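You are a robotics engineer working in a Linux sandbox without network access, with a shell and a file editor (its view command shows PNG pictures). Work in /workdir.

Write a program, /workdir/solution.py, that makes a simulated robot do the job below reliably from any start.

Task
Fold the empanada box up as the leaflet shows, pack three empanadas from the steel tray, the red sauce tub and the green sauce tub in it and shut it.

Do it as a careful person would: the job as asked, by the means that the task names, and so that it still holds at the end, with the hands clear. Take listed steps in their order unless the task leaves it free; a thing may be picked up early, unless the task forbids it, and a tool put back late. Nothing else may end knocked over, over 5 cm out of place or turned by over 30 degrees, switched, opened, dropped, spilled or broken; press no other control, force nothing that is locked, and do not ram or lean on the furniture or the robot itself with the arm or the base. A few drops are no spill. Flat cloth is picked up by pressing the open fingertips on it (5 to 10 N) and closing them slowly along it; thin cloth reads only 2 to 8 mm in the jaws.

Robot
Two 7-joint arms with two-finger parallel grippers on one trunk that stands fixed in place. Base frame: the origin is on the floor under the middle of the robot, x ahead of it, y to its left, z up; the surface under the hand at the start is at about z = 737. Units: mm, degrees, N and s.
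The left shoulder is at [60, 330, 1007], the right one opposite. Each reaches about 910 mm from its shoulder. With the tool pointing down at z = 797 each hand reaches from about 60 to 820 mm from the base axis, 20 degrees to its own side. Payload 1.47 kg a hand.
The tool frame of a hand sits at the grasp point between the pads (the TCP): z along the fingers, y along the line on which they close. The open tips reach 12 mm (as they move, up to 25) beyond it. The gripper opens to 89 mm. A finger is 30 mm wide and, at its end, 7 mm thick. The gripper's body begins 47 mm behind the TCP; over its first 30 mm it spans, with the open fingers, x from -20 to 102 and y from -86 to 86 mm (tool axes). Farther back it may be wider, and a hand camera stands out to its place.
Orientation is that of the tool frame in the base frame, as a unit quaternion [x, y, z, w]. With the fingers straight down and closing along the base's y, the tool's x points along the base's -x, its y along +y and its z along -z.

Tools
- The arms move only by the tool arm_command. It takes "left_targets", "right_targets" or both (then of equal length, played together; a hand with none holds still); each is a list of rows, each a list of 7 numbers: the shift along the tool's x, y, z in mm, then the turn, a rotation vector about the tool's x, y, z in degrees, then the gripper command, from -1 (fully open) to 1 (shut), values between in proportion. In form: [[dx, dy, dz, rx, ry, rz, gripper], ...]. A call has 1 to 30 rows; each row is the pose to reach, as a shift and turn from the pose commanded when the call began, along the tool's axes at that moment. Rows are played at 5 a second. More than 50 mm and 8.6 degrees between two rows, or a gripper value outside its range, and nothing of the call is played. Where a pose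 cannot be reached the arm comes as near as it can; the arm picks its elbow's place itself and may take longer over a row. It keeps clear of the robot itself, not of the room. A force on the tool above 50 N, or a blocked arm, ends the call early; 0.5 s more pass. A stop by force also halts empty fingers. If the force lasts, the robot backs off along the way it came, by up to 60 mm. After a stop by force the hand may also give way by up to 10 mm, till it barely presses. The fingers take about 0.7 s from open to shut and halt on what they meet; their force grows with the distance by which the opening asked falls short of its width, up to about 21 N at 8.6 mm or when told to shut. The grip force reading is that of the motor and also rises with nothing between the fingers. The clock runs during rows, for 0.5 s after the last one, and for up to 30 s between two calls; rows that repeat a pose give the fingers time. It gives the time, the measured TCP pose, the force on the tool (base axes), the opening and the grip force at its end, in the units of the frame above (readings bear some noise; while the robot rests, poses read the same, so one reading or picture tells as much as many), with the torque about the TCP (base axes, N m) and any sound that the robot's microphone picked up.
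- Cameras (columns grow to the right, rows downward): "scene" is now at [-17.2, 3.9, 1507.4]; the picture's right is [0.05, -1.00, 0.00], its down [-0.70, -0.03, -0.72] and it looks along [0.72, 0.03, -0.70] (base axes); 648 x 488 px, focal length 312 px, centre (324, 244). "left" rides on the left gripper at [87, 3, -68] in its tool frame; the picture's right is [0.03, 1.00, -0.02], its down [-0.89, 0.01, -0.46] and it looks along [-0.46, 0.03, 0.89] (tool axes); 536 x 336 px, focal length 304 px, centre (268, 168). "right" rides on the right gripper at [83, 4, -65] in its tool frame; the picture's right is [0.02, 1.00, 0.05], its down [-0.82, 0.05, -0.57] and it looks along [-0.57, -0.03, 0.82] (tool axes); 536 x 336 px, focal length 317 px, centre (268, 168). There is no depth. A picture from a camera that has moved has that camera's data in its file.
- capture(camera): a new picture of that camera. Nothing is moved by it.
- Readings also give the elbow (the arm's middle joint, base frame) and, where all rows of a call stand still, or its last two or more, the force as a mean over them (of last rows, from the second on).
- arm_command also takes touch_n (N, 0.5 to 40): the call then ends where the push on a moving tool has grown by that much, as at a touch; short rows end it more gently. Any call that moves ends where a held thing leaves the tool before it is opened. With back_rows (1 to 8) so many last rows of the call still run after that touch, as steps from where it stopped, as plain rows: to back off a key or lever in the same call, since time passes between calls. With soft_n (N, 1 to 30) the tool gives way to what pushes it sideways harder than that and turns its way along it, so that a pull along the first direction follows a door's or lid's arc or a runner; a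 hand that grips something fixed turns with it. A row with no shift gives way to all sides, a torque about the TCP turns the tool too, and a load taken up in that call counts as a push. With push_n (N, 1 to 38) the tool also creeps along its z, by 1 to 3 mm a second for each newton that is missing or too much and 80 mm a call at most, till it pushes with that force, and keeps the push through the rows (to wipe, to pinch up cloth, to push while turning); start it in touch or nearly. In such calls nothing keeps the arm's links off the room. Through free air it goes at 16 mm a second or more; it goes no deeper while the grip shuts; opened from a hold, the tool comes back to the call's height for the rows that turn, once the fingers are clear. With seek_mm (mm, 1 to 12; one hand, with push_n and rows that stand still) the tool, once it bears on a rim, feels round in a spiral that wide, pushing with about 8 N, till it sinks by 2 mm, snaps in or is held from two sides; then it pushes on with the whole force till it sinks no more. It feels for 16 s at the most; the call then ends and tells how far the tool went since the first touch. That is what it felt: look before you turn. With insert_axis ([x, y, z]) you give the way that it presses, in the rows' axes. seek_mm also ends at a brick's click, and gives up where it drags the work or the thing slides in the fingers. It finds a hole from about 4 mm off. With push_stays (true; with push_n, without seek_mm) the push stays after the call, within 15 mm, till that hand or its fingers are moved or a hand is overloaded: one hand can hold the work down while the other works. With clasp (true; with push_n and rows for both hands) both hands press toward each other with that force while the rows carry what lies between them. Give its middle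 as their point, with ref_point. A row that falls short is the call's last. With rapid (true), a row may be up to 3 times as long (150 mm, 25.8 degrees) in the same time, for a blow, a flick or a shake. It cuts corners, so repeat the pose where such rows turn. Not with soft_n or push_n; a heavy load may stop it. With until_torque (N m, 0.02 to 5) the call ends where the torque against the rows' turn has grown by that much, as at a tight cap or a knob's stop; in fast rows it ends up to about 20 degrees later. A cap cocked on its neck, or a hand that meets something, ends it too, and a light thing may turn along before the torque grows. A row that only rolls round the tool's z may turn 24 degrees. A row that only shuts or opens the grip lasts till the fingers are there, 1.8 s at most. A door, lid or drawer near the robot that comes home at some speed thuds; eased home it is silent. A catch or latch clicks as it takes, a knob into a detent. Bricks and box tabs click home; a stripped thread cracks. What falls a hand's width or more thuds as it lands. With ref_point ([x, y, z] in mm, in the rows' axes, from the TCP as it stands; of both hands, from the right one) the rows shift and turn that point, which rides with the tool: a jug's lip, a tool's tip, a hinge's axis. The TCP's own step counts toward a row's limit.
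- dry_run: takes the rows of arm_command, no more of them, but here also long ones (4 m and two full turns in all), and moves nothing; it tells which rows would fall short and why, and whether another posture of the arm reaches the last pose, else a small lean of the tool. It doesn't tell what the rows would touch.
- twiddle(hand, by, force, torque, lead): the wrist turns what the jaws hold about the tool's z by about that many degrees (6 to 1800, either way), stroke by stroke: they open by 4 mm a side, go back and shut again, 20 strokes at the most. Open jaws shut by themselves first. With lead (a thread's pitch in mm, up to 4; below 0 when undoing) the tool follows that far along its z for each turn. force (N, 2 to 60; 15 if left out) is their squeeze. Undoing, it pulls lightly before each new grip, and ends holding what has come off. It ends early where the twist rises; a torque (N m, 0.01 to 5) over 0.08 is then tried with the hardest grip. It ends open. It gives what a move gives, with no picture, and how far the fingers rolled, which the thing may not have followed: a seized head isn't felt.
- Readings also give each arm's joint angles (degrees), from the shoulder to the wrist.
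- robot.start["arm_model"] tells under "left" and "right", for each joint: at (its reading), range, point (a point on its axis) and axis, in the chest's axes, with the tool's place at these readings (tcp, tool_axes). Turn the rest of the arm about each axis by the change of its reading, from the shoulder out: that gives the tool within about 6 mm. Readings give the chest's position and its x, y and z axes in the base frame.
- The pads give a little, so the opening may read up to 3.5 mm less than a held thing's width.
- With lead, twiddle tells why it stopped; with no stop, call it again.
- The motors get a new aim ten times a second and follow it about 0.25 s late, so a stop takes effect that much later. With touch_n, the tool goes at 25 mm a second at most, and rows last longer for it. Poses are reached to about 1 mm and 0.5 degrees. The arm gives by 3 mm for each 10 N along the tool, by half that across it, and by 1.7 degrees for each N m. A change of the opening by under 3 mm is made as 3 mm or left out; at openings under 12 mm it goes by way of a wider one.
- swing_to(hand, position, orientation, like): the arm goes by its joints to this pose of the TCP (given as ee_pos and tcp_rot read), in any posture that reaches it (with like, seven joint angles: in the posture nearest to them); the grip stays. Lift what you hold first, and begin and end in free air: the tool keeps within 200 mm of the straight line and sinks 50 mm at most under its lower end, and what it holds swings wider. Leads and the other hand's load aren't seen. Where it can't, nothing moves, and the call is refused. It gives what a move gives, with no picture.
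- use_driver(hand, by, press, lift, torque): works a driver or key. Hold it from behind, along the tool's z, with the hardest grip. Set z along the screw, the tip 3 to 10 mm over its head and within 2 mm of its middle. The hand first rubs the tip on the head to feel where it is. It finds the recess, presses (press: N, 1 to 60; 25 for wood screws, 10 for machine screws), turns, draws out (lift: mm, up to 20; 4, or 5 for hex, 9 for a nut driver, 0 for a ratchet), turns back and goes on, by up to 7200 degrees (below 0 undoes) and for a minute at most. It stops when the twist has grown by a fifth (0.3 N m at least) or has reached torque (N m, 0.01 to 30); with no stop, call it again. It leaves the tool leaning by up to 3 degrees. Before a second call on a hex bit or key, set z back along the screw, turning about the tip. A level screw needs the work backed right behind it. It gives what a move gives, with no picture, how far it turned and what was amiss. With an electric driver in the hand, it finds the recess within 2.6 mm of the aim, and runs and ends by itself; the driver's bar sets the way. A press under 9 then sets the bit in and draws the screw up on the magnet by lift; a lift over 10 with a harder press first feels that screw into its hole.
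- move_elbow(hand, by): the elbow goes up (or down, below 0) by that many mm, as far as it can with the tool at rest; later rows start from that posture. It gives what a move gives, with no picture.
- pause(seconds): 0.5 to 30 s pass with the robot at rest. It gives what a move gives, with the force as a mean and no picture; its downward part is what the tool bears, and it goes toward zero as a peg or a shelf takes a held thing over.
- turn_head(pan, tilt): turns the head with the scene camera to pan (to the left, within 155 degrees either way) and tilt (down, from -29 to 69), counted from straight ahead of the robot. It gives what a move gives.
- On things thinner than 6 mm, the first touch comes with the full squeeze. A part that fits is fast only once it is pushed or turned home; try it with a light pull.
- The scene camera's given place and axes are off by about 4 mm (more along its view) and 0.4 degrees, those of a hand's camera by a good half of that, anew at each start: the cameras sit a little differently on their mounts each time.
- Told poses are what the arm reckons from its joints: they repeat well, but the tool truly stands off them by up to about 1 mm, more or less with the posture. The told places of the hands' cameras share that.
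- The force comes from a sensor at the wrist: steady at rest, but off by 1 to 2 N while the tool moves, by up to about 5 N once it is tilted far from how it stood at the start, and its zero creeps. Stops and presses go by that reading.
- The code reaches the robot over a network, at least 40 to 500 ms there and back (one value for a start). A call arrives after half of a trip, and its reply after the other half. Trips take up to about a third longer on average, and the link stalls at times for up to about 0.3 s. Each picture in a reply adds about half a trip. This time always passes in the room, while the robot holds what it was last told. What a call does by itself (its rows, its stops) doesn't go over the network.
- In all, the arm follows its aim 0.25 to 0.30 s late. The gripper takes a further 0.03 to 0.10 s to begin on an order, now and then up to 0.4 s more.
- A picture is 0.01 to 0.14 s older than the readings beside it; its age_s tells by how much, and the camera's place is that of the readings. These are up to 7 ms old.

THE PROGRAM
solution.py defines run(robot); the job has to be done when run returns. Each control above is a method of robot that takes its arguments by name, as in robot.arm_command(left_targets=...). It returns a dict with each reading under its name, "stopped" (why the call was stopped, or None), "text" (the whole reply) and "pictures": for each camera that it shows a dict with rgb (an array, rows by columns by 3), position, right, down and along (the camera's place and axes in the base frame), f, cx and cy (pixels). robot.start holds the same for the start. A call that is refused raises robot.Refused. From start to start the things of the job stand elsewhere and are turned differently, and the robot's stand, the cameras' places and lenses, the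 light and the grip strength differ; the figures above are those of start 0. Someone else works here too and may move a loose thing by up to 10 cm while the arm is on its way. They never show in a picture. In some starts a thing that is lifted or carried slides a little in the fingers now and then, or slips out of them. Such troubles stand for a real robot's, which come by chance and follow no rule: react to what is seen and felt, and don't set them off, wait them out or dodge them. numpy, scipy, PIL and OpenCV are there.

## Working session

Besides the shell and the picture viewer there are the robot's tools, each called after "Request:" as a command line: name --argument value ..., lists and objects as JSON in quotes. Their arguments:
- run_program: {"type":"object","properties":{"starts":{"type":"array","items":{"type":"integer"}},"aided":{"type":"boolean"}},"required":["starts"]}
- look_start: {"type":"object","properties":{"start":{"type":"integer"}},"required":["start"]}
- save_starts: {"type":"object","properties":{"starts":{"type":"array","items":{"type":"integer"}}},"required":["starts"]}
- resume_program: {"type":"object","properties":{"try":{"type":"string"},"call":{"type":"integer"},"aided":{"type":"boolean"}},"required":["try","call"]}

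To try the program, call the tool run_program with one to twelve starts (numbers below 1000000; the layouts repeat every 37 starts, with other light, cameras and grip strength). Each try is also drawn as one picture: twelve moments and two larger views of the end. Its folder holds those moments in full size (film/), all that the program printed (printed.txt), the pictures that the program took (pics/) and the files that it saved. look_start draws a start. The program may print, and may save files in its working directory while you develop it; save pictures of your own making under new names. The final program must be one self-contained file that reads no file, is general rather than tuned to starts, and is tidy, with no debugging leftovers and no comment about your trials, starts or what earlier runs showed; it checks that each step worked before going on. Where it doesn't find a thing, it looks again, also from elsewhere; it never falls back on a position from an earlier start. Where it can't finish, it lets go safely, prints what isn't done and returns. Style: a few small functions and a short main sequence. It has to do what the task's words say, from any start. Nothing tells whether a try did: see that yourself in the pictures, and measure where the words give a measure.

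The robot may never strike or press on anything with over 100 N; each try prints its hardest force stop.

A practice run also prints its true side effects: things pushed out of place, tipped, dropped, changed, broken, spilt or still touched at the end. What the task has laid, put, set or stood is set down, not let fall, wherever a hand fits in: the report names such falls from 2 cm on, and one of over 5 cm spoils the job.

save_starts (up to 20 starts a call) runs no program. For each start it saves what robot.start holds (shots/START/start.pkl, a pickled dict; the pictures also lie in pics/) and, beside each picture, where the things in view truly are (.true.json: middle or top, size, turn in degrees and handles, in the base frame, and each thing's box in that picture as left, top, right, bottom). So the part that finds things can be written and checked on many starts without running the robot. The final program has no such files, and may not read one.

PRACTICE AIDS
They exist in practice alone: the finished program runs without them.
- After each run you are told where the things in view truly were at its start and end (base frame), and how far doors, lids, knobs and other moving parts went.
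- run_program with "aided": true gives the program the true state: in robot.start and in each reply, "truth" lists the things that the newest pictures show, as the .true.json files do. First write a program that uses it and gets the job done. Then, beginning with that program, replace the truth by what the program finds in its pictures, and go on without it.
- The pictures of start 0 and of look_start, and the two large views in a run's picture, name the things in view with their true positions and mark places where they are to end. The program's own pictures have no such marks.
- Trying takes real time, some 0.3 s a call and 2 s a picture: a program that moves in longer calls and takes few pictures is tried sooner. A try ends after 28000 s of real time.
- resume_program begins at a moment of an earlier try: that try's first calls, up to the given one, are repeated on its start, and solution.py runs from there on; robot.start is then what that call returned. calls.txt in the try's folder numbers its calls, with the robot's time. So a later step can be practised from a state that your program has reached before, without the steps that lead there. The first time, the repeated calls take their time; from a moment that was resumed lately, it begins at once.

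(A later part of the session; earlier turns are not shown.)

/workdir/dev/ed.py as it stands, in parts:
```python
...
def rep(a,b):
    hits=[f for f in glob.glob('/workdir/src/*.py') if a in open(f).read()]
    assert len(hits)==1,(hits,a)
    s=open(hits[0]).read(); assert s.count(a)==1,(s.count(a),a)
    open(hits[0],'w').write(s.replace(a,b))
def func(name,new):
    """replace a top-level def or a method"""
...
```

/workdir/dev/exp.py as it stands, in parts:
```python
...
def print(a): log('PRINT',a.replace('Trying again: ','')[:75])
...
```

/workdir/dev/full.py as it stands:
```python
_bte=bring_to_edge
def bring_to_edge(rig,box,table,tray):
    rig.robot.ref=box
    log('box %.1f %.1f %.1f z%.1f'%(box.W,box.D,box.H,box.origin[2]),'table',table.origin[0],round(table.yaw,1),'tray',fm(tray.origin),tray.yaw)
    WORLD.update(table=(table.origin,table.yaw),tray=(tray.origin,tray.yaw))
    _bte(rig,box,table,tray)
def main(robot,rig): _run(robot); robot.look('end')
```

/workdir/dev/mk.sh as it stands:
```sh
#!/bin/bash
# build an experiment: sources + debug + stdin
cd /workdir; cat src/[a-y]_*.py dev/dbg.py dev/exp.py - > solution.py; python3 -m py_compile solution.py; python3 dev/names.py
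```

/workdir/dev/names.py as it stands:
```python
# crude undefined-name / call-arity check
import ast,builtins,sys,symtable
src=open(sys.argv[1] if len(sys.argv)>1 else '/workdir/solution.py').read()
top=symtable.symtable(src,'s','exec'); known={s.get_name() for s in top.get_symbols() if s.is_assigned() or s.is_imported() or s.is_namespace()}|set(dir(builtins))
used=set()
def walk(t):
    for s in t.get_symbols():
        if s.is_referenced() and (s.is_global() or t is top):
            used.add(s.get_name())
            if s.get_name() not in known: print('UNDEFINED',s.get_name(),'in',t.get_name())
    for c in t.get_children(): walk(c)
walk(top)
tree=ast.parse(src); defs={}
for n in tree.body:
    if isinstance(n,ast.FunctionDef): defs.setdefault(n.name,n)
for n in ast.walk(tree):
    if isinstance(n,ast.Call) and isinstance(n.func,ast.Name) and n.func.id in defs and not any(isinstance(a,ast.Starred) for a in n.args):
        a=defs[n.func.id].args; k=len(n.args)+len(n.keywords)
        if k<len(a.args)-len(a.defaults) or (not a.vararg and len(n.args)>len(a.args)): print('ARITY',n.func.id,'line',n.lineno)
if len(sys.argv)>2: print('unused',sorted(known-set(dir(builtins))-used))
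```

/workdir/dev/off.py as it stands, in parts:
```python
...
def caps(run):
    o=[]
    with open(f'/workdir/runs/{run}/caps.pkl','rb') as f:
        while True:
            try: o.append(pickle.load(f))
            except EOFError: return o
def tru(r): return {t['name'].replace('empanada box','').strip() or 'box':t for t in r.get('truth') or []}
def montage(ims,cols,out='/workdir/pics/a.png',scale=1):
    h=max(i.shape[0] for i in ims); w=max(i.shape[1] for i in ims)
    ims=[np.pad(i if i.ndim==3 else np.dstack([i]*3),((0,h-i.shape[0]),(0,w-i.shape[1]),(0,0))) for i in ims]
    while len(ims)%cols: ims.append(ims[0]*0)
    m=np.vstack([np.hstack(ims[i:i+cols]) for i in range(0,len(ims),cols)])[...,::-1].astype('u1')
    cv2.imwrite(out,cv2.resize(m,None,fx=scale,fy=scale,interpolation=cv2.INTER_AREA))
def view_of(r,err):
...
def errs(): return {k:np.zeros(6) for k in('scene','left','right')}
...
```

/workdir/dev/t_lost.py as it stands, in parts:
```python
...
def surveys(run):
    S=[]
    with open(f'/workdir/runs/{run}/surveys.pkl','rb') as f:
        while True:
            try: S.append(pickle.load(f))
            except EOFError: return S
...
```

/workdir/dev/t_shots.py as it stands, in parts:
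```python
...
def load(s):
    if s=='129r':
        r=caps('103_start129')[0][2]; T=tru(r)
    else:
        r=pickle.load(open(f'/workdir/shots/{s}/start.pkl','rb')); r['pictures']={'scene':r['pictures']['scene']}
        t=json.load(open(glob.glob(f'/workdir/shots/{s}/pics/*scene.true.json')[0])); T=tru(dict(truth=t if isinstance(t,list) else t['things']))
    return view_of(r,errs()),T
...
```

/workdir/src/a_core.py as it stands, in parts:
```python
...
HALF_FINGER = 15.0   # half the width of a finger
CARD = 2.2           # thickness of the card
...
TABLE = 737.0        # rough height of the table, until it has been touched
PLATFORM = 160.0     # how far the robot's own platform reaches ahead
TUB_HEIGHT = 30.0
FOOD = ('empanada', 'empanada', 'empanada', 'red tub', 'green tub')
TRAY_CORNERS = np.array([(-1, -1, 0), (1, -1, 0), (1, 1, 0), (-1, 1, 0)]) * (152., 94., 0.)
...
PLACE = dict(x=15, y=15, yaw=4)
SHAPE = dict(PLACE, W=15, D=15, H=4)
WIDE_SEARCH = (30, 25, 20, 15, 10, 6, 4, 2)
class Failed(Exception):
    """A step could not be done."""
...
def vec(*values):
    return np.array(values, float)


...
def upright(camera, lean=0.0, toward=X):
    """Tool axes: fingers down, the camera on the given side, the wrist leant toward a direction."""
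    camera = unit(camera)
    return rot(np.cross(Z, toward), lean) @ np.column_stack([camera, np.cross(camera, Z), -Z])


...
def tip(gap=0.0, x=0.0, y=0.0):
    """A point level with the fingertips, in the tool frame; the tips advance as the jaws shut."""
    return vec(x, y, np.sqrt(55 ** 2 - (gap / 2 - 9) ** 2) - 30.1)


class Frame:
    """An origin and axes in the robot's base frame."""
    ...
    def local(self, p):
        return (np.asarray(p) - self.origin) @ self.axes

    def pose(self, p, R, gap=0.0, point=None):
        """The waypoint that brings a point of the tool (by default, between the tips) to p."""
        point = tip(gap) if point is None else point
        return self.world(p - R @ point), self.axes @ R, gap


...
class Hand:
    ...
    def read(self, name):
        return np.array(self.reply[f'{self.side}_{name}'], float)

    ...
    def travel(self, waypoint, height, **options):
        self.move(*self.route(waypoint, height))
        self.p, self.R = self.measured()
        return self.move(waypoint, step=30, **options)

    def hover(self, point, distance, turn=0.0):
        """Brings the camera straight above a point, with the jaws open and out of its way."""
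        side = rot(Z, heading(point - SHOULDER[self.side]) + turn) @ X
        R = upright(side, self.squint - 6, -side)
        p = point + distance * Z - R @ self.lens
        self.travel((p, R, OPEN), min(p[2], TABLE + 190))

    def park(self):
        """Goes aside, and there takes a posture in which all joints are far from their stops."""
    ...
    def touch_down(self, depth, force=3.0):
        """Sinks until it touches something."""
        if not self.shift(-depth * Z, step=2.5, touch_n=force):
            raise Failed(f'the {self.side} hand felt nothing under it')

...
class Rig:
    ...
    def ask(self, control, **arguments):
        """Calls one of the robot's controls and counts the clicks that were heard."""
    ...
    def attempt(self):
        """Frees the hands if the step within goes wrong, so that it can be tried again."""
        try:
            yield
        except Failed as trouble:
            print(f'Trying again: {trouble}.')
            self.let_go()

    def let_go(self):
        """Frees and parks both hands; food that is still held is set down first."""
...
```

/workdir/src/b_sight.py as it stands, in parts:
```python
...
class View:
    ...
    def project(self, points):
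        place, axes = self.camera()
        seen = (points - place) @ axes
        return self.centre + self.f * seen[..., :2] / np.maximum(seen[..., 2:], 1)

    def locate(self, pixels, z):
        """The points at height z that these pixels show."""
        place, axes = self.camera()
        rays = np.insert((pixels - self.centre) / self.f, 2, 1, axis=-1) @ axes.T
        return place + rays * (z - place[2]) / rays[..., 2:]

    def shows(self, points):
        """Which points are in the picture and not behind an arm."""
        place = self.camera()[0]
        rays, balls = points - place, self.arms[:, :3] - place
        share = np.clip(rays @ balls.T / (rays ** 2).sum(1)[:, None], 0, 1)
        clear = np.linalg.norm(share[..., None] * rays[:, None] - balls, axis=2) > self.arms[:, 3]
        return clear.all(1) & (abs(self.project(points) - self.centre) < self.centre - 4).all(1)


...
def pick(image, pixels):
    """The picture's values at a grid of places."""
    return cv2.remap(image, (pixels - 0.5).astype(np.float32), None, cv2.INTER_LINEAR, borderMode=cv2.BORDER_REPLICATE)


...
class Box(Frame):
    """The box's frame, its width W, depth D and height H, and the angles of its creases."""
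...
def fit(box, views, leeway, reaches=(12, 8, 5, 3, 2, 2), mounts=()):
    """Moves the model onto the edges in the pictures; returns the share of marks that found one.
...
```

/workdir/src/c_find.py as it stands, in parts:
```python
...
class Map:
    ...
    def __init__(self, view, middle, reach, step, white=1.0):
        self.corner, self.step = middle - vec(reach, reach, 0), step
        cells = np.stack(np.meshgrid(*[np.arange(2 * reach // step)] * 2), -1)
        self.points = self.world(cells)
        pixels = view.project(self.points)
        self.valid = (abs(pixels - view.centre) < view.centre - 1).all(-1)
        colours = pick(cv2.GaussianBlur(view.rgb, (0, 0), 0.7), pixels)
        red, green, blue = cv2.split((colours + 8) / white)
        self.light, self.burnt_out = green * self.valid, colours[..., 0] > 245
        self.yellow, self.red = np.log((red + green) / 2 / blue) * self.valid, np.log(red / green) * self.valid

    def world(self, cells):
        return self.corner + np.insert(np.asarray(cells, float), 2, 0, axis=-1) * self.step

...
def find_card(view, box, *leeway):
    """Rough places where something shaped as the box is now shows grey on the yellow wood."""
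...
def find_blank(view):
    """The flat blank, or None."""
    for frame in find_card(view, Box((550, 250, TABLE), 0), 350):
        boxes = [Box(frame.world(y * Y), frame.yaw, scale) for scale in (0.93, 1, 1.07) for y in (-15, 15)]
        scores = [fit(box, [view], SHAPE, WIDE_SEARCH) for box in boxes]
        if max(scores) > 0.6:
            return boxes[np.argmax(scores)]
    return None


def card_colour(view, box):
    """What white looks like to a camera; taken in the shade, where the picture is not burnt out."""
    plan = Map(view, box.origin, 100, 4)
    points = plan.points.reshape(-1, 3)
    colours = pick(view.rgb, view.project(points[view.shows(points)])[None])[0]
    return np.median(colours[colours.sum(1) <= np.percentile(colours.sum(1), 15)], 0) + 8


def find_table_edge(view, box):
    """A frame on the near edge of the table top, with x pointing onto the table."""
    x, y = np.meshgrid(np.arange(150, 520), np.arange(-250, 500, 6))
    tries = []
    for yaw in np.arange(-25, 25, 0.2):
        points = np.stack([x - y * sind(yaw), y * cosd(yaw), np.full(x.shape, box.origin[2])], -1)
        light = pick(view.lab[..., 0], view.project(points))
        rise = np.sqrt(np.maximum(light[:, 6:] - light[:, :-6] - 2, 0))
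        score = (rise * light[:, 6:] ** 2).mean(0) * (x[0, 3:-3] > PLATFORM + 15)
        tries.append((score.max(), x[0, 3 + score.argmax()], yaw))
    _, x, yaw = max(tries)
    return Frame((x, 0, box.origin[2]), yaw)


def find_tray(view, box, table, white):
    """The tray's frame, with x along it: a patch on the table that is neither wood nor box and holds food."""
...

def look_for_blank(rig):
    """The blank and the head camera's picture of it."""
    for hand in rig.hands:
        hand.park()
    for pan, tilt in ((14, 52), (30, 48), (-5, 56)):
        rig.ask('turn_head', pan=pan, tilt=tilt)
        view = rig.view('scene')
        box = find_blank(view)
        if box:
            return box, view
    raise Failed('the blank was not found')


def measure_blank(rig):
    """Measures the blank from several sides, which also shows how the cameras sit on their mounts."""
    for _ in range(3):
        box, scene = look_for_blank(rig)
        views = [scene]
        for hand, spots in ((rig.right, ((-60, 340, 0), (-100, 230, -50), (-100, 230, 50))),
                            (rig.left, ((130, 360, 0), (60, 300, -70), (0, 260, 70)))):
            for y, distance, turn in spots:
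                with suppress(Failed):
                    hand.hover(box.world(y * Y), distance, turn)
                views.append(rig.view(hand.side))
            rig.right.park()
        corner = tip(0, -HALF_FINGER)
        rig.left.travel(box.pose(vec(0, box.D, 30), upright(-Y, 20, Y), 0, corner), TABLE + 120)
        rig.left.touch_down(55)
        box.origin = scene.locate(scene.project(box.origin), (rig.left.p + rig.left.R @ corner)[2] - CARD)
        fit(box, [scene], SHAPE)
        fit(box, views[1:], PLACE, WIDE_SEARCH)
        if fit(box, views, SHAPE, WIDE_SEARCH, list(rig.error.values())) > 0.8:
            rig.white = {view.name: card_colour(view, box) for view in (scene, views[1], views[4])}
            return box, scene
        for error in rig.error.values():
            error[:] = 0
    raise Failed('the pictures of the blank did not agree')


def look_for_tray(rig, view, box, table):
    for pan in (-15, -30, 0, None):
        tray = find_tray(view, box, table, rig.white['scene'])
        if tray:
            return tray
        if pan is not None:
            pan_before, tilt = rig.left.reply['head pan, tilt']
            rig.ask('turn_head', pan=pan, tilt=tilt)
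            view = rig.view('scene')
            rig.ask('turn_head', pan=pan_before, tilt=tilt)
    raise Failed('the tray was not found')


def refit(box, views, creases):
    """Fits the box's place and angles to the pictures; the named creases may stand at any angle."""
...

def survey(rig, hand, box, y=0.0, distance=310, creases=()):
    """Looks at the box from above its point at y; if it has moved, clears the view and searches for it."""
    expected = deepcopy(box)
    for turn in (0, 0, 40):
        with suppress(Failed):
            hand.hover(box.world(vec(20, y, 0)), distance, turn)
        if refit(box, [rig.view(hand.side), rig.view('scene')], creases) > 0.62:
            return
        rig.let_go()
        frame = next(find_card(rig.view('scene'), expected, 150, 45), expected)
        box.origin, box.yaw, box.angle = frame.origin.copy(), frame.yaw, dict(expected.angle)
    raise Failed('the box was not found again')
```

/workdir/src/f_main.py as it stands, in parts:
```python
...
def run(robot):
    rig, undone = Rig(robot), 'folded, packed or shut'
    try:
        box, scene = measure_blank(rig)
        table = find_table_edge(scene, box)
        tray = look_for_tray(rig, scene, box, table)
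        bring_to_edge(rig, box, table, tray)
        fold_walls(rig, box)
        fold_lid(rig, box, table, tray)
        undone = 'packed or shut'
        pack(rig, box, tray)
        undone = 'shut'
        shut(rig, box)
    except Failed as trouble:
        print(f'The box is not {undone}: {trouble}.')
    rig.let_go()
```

View /workdir/pics/a.png

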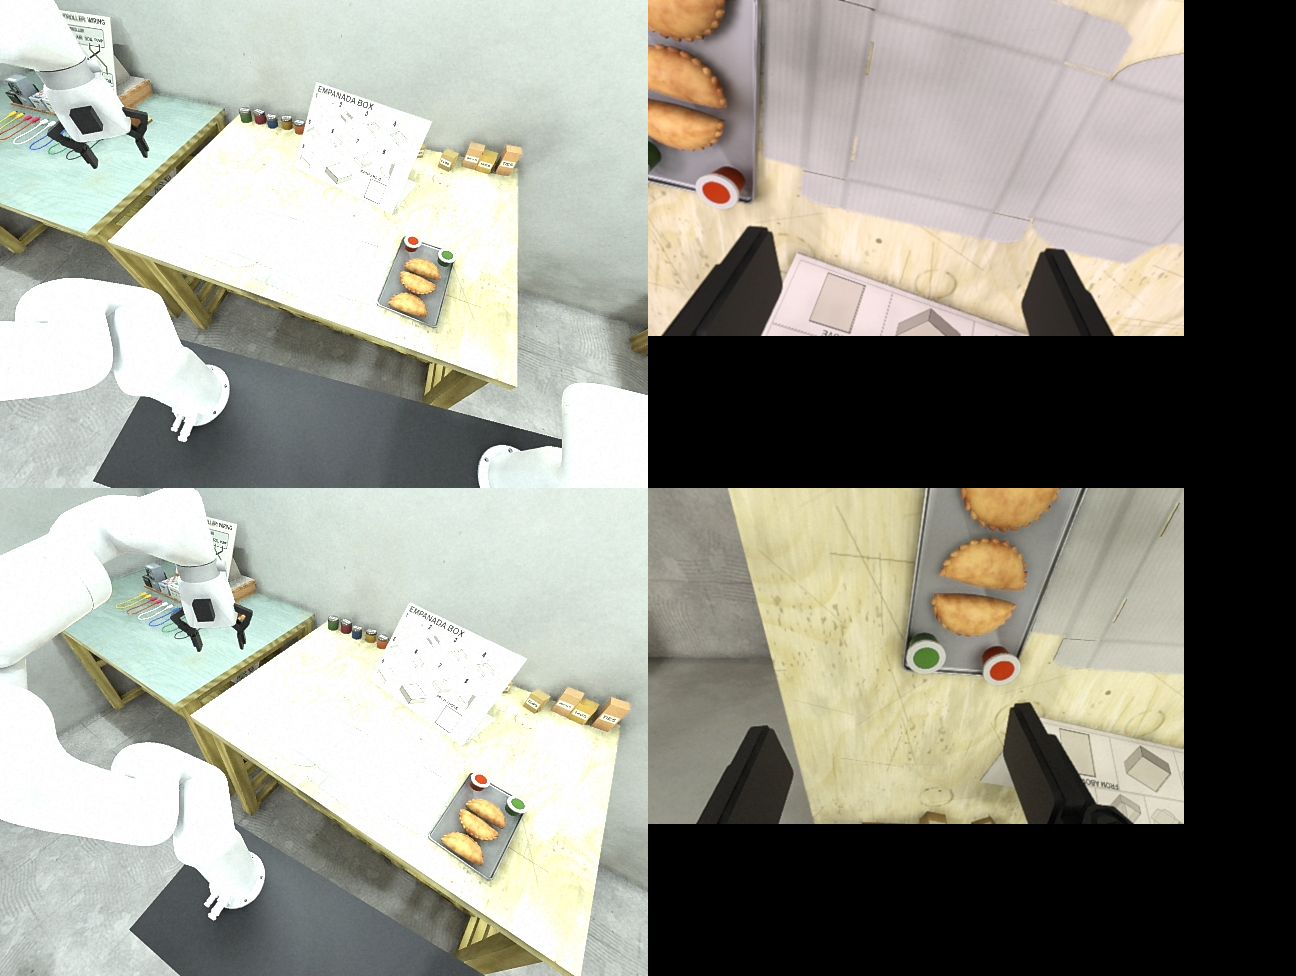

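```bash
cd /workdir && rm -rf src_bak12 && cp -r src src_bak12 && cat dev/ed.py && python3 - <<'E'
exec(open('dev/ed.py').read())
func('look_for_blank','''def overview(rig, camera):
    """A picture of the whole work place, by the head or by the left hand from high above it."""
    if camera == 'scene':
        return rig.view(camera)
    with suppress(Failed):
        rig.left.hover(vec(500, 250, TABLE), 480)
    view = rig.view(camera)
    rig.left.park()
    return view
''')
func('measure_blank','''def measure_blank(rig, box, found_in):
    """Measures the blank from several sides, which also shows how the cameras sit on their mounts."""
    views = [rig.view('scene')]
    for hand, spots in ((rig.right, ((-60, 340, 0), (-100, 230, -50), (-100, 230, 50))),
                        (rig.left, ((130, 360, 0), (60, 300, -70), (0, 260, 70)))):
        for y, distance, turn in spots:
            with suppress(Failed):
                hand.hover(box.world(y * Y), distance, turn)
            views.append(rig.view(hand.side))
        rig.right.park()
    corner = tip(0, -HALF_FINGER)
    rig.left.travel(box.pose(vec(0, box.D, 30), upright(-Y, 20, Y), 0, corner), TABLE + 120)
    rig.left.touch_down(55)
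    box.origin = found_in.locate(found_in.project(box.origin), (rig.left.p + rig.left.R @ corner)[2] - CARD)
    fit(box, [found_in], SHAPE)
    fit(box, views[1:], PLACE, WIDE_SEARCH)
    if fit(box, views, SHAPE, WIDE_SEARCH, list(rig.error.values())) < 0.8:
        raise Failed('the pictures of the blank did not agree')
    rig.white = {view.name: card_colour(view, box) for view in (views[0], views[1], views[4])}


def look_for_blank(rig):
    """The measured blank and the edge of the table that it lies on."""
    for hand in rig.hands:
        hand.park()
    rig.ask('turn_head', pan=PAN, tilt=TILT)
    for camera in ('scene', 'left') * 3:
        rig.error = {name: np.zeros(6) for name in rig.error}
        with rig.attempt():
            view = overview(rig, camera)
            box = find_blank(view)
            measure_blank(rig, box, view)
            return box, find_table_edge(view, box)
    raise Failed('the blank could not be measured')
''')
func('look_for_tray','''def look_for_tray(rig, box, table):
    for pan in (PAN, -15, -30, 0):
        rig.ask('turn_head', pan=pan, tilt=TILT)
        tray = find_tray(rig.view('scene'), box, table, rig.white['scene'])
        if tray:
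            rig.ask('turn_head', pan=PAN, tilt=TILT)
            return tray
    raise Failed('the tray was not found')
''')
rep('''    """The flat blank, or None."""\n''','')
rep('''            return boxes[np.argmax(scores)]
    return None''','''            return boxes[np.argmax(scores)]
    raise Failed(f'the {view.name} camera did not show the blank')''')
rep("    for turn in (0, 0, 40):\n","    for turn, camera in ((0, 'scene'), (0, 'left'), (0, 'scene'), (40, 'left'), (-40, 'scene')):\n")
rep("find_card(rig.view('scene'), expected, 150, 45)","find_card(overview(rig, camera), expected, 150, 45)")
rep('''        box, scene = measure_blank(rig)
        table = find_table_edge(scene, box)
        tray = look_for_tray(rig, scene, box, table)
''','''        box, table = look_for_blank(rig)
        tray = look_for_tray(rig, box, table)
''')
rep("TUB_HEIGHT = 30.0\n","PAN, TILT = 14, 52   # the head's turn toward the work\nTUB_HEIGHT = 30.0\n")
E
cat dev/t_lost.py; cat dev/t_surv.py
```

```text
import glob
def rep(a,b):
    hits=[f for f in glob.glob('/workdir/src/*.py') if a in open(f).read()]
    assert len(hits)==1,(hits,a)
    s=open(hits[0]).read(); assert s.count(a)==1,(s.count(a),a)
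    open(hits[0],'w').write(s.replace(a,b))
def func(name,new):
    """replace a top-level def or a method"""
    import re
    for f in glob.glob('/workdir/src/*.py'):
        s=open(f).read(); m=re.search(r'^( *)def %s\('%name,s,re.M)
        if m:
            ind=len(m[1]); e=re.search(r'\n\n* {0,%d}\S'%ind,s[m.start():])
            end=m.start()+e.start() if e else len(s.rstrip('\n'))
            open(f,'w').write(s[:m.start()]+new.strip('\n')+s[end:]); return
    raise KeyError(name)
exec(open('/workdir/dev/off.py').read())
import copy
def surveys(run):
    S=[]
    with open(f'/workdir/runs/{run}/surveys.pkl','rb') as f:
        while True:
            try: S.append(pickle.load(f))
            except EOFError: return S
if __name__=='__main__':
  ims=[]
  for run in ('067_start3','067_start5','067_start8'):
    s=surveys(run)[-1]; n,_,r=caps(run)[-1]; v=view_of(r,s['error'])
    box=Box((0,0,0),0); box.__dict__.update(copy.deepcopy(s['before']))
    t=tru(r)['box']; t0=time.time(); f=find_card(v,box)
    print(run,box.origin,box.yaw,box.angle['back'],'->',f and (f.origin,f.yaw),t['centre'],t['yaw'],time.time()-t0)
    ims.append(v.rgb)
  montage(ims,3)
# offline regression of survey's refit: t_surv.py MODE RUNGLOB
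import os
SRC=os.environ.get('SRC','src')
exec(open('/workdir/dev/off.py').read().replace('/src/','/%s/'%SRC))
import copy
exec(open('/workdir/dev/exp.py').read().split('import pickle')[0])
def job(a):
    run,mode=a; C={n:r for n,t,r in caps(run)}; o=[]
    rs=np.random.RandomState(len(run)+int(run.split('start')[1]))
    with open(f'/workdir/runs/{run}/surveys.pkl','rb') as f:
        while True:
            try: s=pickle.load(f)
            except EOFError: return o
            R=[C[n] for n in sorted(C) if s['n0']<n<=s['n']]
            if len(R)!=2 or 'box' not in s['truth']: continue
            b=Box((0,0,0),0); b.__dict__.update(copy.deepcopy(s['before']))
            for r in R:
                k,p=list(r['pictures'].items())[0]; w=s['white'][k].mean()-8
                g={'o':1,'x':380/w if k=='scene' else 1,'n':1,'s':275/w if k=='scene' else 1,'h':245/w if k!='scene' else 1,'d':130/w}[mode]
                p['rgb']=np.clip(p['rgb']*float(g),0,255).astype('u1')
            cr=s['args'][2] if len(s['args'])>2 else ()
            if mode=='x': s['error']['scene'][:]=0
            if mode=='o': R=R[:1]
            q=refit(b,[view_of(r,s['error']) for r in R],cr); t=s['truth']['box']
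            T={NAMES[n]:t['now'] for n,t in s['truth'].items() if n in NAMES}
            e=max([(0,'')]+[(abs(b.angle[n]-T[n]),n) for n in cr if n in T])
            o.append((run,s['n'],q,np.linalg.norm(b.origin[:2]-t['centre'][:2]),*e))
if __name__=='__main__':
    from multiprocessing import Pool
    cv2.setNumThreads(0); runs=[d.split('/')[-2] for g in sys.argv[2:] for d in glob.glob('/workdir/runs/%s/surveys.pkl'%g)]
    for mode in sys.argv[1].split(','):
        t0=time.time()
        with Pool(2) as P: o=sum(P.map(job,[(r,mode) for r in runs],1),[])
        a=np.array([x[2:5] for x in o]); print(mode,len(o),'%.0fs'%(time.time()-t0),'q',np.percentile(a[:,0],(0,5,50)).round(2).tolist(),'pos',np.percentile(a[:,1],(50,95,100)),'ang',np.percentile(a[a[:,2]>0,2],(50,95,100)))
        for x in [x for x in o if x[2]<.68 or x[3]>4.5 or x[4]>9][:8]: print('   %s #%d q%.2f pos%.1f ang%.0f %s'%x)
```

```bash
cd /workdir && export OMP_NUM_THREADS=1 && cat > dev/t_over.py <<'E'
exec(open('/workdir/dev/t_lost.py').read().split("if __name__")[0])
def job(run):
    C={n:r for n,t,r in caps(run)}; o=[]; rs=np.random.RandomState(1); S=surveys(run)
    if not S: return o
    tab=Frame(*S[0]['world']['table'])
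    L=[r for n,r in sorted(C.items()) if 'left' in r['pictures']][0]; v=view_of(L,errs()); t=tru(L)['box']
    try:
        b=find_blank(v); e=np.linalg.norm(v.locate(v.project(b.origin),t['foot_top_z'][0])[:2]-t['centre'][:2]),b.yaw-t['yaw']
    except Failed: e=99,99
    v=view_of(L,S[0]['error']); f=find_table_edge(v,tab)
    o.append((run,'blank',*e,tab.local(f.world(vec(0,100,0)))[0],f.yaw-tab.yaw))
    for s in S:
        R=[C[n] for n in sorted(C) if s['n0']<n<=s['n']]
        if len(R)!=2 or 'box' not in s['truth'] or s['args'][:2]!=(200,460): continue
        b=Box((0,0,0),0); b.__dict__.update(copy.deepcopy(s['after'])); v=view_of(R[0],s['error']); t=s['truth']['box']
        b.origin[:2]+=rs.uniform(-70,70,2); b.yaw+=rs.uniform(-20,20)
        f=next(find_card(v,b,150,45),None); e=(99,99) if not f else (np.linalg.norm(f.origin[:2]-t['centre'][:2]),f.yaw-t['yaw'])
        f=find_table_edge(v,tab) if len(o)<3 else tab
        o.append((run,s['n'],*e,tab.local(f.world(vec(0,100,0)))[0],f.yaw-tab.yaw))
    return o
if __name__=='__main__':
    from multiprocessing import Pool
    cv2.setNumThreads(0); runs=[d.split('/')[-2] for g in sys.argv[1:] for d in glob.glob('/workdir/runs/%s/surveys.pkl'%g)]
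    with Pool(2) as P: o=sum(P.map(job,runs,1),[])
    for k in (1,0):
        oo=[x for x in o if (x[1]=='blank')==k]; a=abs(np.array([x[2:] for x in oo])); print(len(oo)); print(np.percentile(a,(50,90,100),axis=0))
        for x in [x for x in oo if (abs(np.array(x[2:]))>(22,6,8,2)).any()][:12]: print('  %s %s %.0f %.0f %.0f %.1f'%x)
E
time python3 dev/t_over.py '103*' '115*'
```

```text
20
[[  2.6   0.3  23.3   6.7]
 [  4.9   0.6 116.3  21. ]
 [  8.1   0.6 168.1  36.6]]
  103_start125 blank 4 0 -30 25.0
  103_start134 blank 3 -0 112 8.2
  103_start121 blank 1 -0 -138 -5.8
  103_start117 blank 8 0 28 7.6
  115_start376 blank 1 0 168 13.2
  115_start166 blank 1 -0 -6 -12.0
  115_start111 blank 1 1 74 -20.6
  115_start297 blank 2 -1 114 4.2
  115_start421 blank 3 0 -33 -16.4
  115_start412 blank 3 -0 45 -36.6
  115_start342 blank 2 -0 -19 -14.0
  115_start129 blank 2 -1 -63 -17.2
128
[[32.2  1.9  0.   0. ]
 [66.5  9.1  1.3  0.4]
 [91.8 25.6 94.4 18. ]]
  103_start125 210 39 -26 1 0.4
  103_start125 218 47 10 0 0.0
  103_start125 234 24 2 0 0.0
  103_start125 250 33 6 0 0.0
  103_start125 266 24 -1 0 0.0
  103_start125 287 54 -0 0 0.0
  103_start134 223 92 -22 -2 0.0
  103_start134 231 51 8 0 0.0
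  103_start134 247 24 2 0 0.0
  103_start134 263 49 3 0 0.0
  103_start124 202 67 -1 2 0.4
  103_start124 210 27 2 0 0.0
real	0m30.982s
user	0m57.825s
sys	0m1.450s
```

```bash
cd /workdir && export OMP_NUM_THREADS=1 && cat > dev/t_edge.py <<'E'
exec(open('/workdir/dev/t_lost.py').read().split("if __name__")[0])
def job(run):
    C={n:r for n,t,r in caps(run)}; o=[]; S=surveys(run)
    if not S: return o
    tab=Frame(*S[0]['world']['table'])
    for s in S:
        R=[C[n] for n in sorted(C) if s['n0']<n<=s['n']]
        if len(R)!=2 or s['args'][:2]!=(200,460): continue
        v=view_of(R[0],s['error']); f=find_table_edge(v,tab); im=v.rgb.astype('u1').copy()
        for g,c in ((tab,(0,200,0)),(f,(255,0,0))):
            a,b=v.project(g.world([(0,-250,0),(0,500,0)])).astype(int); cv2.line(im,tuple(map(int,a)),tuple(map(int,b)),c,1)
        return [(run,s['n'],tab.local(f.world(vec(0,100,0)))[0],f.yaw-tab.yaw,*v.camera()[0][:2],tab.origin[0],tab.yaw,*S[0]['before']['origin'][:2],im)]
    return o
if __name__=='__main__':
    from multiprocessing import Pool
    cv2.setNumThreads(0); runs=[d.split('/')[-2] for g in sys.argv[1:] for d in glob.glob('/workdir/runs/%s/surveys.pkl'%g)]
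    with Pool(2) as P: o=sum(P.map(job,runs,1),[])
    o.sort(key=lambda x:-abs(x[2]))
    for x in o[:8]: print('%s %d %.0f %.1f cam %.0f %.0f tab %.0f %.0f box %.0f %.0f'%x[:-1])
    montage([x[-1] for x in o[:4]],2)
E
python3 dev/t_edge.py '103*' '115*'; python3 - <<'E'
import glob,json,numpy as np
a=[]
for f in glob.glob('/workdir/shots/*/pics/*scene.true.json'):
    t=json.load(open(f)); t=t if isinstance(t,list) else t['things']
    a+=[[*x['centre'][:2],x['yaw']] for x in t if x['name']=='empanada box']
print(np.percentile(a,(0,10,50,90,100),axis=0).round())
E
```

```text
115_start421 171 -94 8.2 cam 516 317 tab 284 -9 box 466 246
115_start166 185 86 6.4 cam 448 482 tab 309 15 box 351 383
115_start376 170 84 18.0 cam 456 423 tab 234 1 box 375 342
103_start132 167 66 13.8 cam 525 395 tab 353 -4 box 496 242
103_start117 170 42 12.4 cam 452 429 tab 236 1 box 375 342
115_start164 170 -2 -0.4 cam 507 314 tab 228 -1 box 382 346
103_start124 162 2 0.4 cam 523 406 tab 392 10 box 492 260
103_start125 170 1 0.4 cam 514 320 tab 287 -8 box 466 236
[[400.  44. -44.]
 [419. 117. -23.]
 [490. 204.   4.]
 [563. 263.  21.]
 [612. 419.  35.]]
```

View /workdir/pics/a.png

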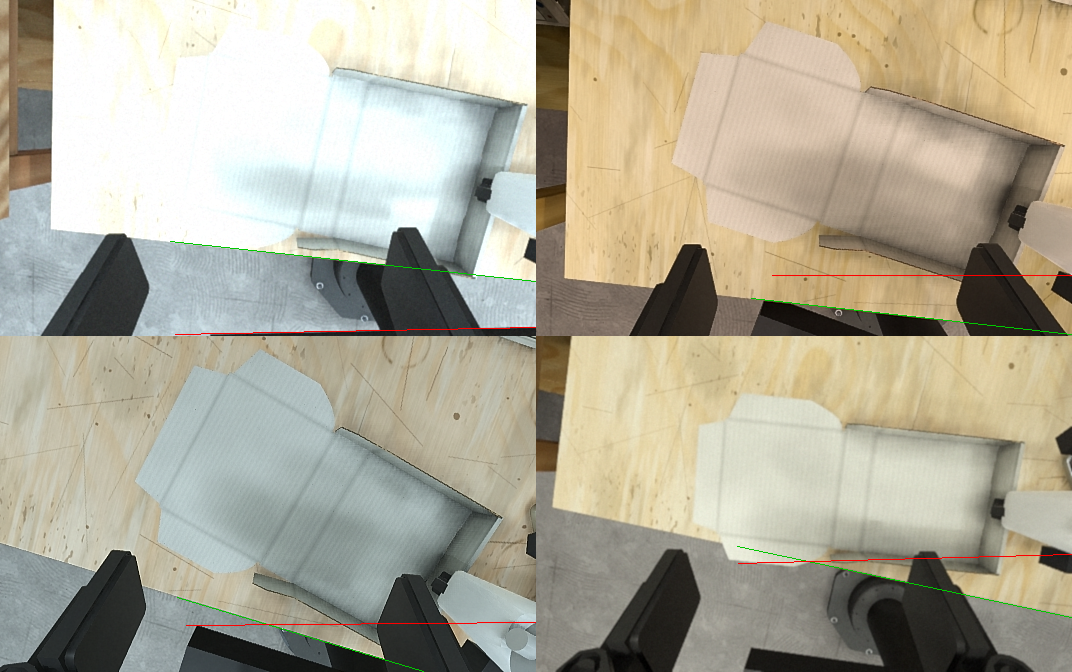

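```bash
cd /workdir && export OMP_NUM_THREADS=1 && python3 - <<'E'
exec(open('dev/ed.py').read())
rep('''        light = pick(view.lab[..., 0], view.project(points))
        rise = np.sqrt(np.maximum(light[:, 6:] - light[:, :-6] - 2, 0))
''','''        pixels = view.project(points)
        light = pick(view.lab[..., 0], pixels)
        rise = np.sqrt(np.maximum(light[:, 6:] - light[:, :-6] - 2, 0)) * view.holds(pixels[:, :-6])
''')
rep('''    def shows(self, points):''','''    def holds(self, pixels, margin=1):
        return (abs(pixels - self.centre) < self.centre - margin).all(-1)

    def shows(self, points):''')
rep("(abs(self.project(points) - self.centre) < self.centre - 4).all(1)","self.holds(self.project(points), 4)")
rep("self.valid = (abs(pixels - view.centre) < view.centre - 1).all(-1)","self.valid = view.holds(pixels)")
rep("rig.left.hover(vec(500, 250, TABLE), 480)","rig.left.hover(vec(500, 270, TABLE), 500)")
func('survey','''def survey(rig, hand, box, y=0.0, distance=310, creases=()):
    """Looks at the box from above its point at y; if it has moved, clears the view and searches for it."""
    expected = deepcopy(box)
    for searcher, turn in ((None, 0), ('scene', 0), ('left', 0), ('scene', 40)):
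        if searcher:
            rig.let_go()
            frame = next(find_card(overview(rig, searcher), expected, 150, 45), expected)
            box.origin, box.yaw, box.angle = frame.origin.copy(), frame.yaw, dict(expected.angle)
        with suppress(Failed):
            hand.hover(box.world(vec(20, y, 0)), distance, turn)
        if refit(box, [rig.view(hand.side), rig.view('scene')], creases) > 0.62:
            return
    raise Failed('the box was not found again')
''')
E
sed -i 's/\.holds(pixels/.includes(pixels/; s/def holds(self/def includes(self/; s/self\.holds(self\.project/self.includes(self.project/' src/*.py; grep -n "includes" src/*.py; python3 dev/t_edge.py '103*' '115*'
```

```text
src/b_sight.py:30:    def includes(self, pixels, margin=1):
src/b_sight.py:39:        return clear.all(1) & self.includes(self.project(points), 4)
src/c_find.py:11:        self.valid = view.includes(pixels)
src/c_find.py:87:        rise = np.sqrt(np.maximum(light[:, 6:] - light[:, :-6] - 2, 0)) * view.includes(pixels[:, :-6])
103_start117 170 -2 -0.2 cam 452 429 tab 236 1 box 375 342
103_start124 162 2 0.2 cam 523 406 tab 392 10 box 492 260
115_start164 170 -1 0.0 cam 507 314 tab 228 -1 box 382 346
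103_start115 156 -1 0.0 cam 522 323 tab 291 -7 box 452 262
115_start161 162 -1 0.0 cam 523 409 tab 395 10 box 494 257
115_start297 182 1 0.0 cam 527 293 tab 275 -10 box 458 242
103_start134 183 -1 0.0 cam 525 338 tab 260 -13 box 452 244
115_start129 185 -1 0.0 cam 443 487 tab 309 15 box 350 383
```

```bash
cd /workdir && export OMP_NUM_THREADS=1 && cat > dev/t_over.py <<'E'
exec(open('/workdir/dev/t_lost.py').read().split("if __name__")[0])
def job(run):
    C={n:r for n,t,r in caps(run)}; o=[]; rs=np.random.RandomState(len(C)); S=surveys(run)
    for s in S:
        R=[C[n] for n in sorted(C) if s['n0']<n<=s['n']]
        if len(R)!=2 or 'box' not in s['truth'] or s['args'][:2]!=(200,460): continue
        d=rs.uniform(-70,70,2),rs.uniform(-15,15); row=[]
        for r in R:
            b=Box((0,0,0),0); b.__dict__.update(copy.deepcopy(s['after'])); v=view_of(r,s['error']); t=s['truth']['box']
            b.origin[:2]+=d[0]; b.yaw+=d[1]
            for shift in (150,80,80):
                f=next(find_card(v,b,shift,45),b); b.origin,b.yaw=f.origin.copy(),f.yaw; row.append(np.linalg.norm(f.origin[:2]-t['centre'][:2]))
        o.append([b.angle['back']>10]+row)
    return o
if __name__=='__main__':
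    from multiprocessing import Pool
    cv2.setNumThreads(0); runs=[d.split('/')[-2] for g in sys.argv[1:] for d in glob.glob('/workdir/runs/%s/surveys.pkl'%g)]
    with Pool(2) as P: o=np.array(sum(P.map(job,runs,1),[]))
    for k in (0,1): print((o[:,0]==k).sum()); print(np.percentile(o[o[:,0]==k,1:],(50,75,90,100),axis=0))
E
time python3 dev/t_over.py '103*' '115*'
```

```text
20
[[ 5.   4.5  4.5  7.4  7.2  7.2]
 [ 8.7  6.5  7.3  9.4  8.1  8.1]
 [37.3 33.9 33.9 14.4 11.4 12. ]
 [45.5 45.5 45.5 51.6 51.6 51.6]]
108
[[ 47.5  28.4  27.5  16.3   5.4   4.1]
 [ 57.2  39.9  43.2  31.4   9.1   6.7]
 [ 64.   47.6  57.   46.1  16.3  11.1]
 [ 83.5 102.2  69.3  85.1  67.9  67.9]]
real	0m56.768s
user	1m44.265s
sys	0m6.419s
```

```bash
cd /workdir && export OMP_NUM_THREADS=1 && python3 - <<'E'
exec(open('dev/ed.py').read())
func('survey','''def relocate(box, view):
    """Moves the model roughly to where the box has gone; its outline changes with the place, so this takes rounds."""
    for shift in (150, 80, 80):
        frame = next(find_card(view, box, shift, 45), box)
        box.origin, box.yaw = frame.origin, frame.yaw


def survey(rig, hand, box, y=0.0, distance=310, creases=()):
    """Looks at the box from above its point at y; if it has moved, clears the view and searches for it."""
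    expected = deepcopy(vars(box))
    for searcher, turn in ((None, 0), ('scene', 0), ('left', 0), ('scene', 40)):
        if searcher:
            rig.let_go()
            vars(box).update(deepcopy(expected))
            relocate(box, overview(rig, searcher))
        with suppress(Failed):
            hand.hover(box.world(vec(20, y, 0)), distance, turn)
        if refit(box, [rig.view(hand.side), rig.view('scene')], creases) > 0.62:
            return
    raise Failed('the box was not found again')
''')
E
dev/mk.sh < dev/full.py; python3 solution.py
```

```text
(no output)
```

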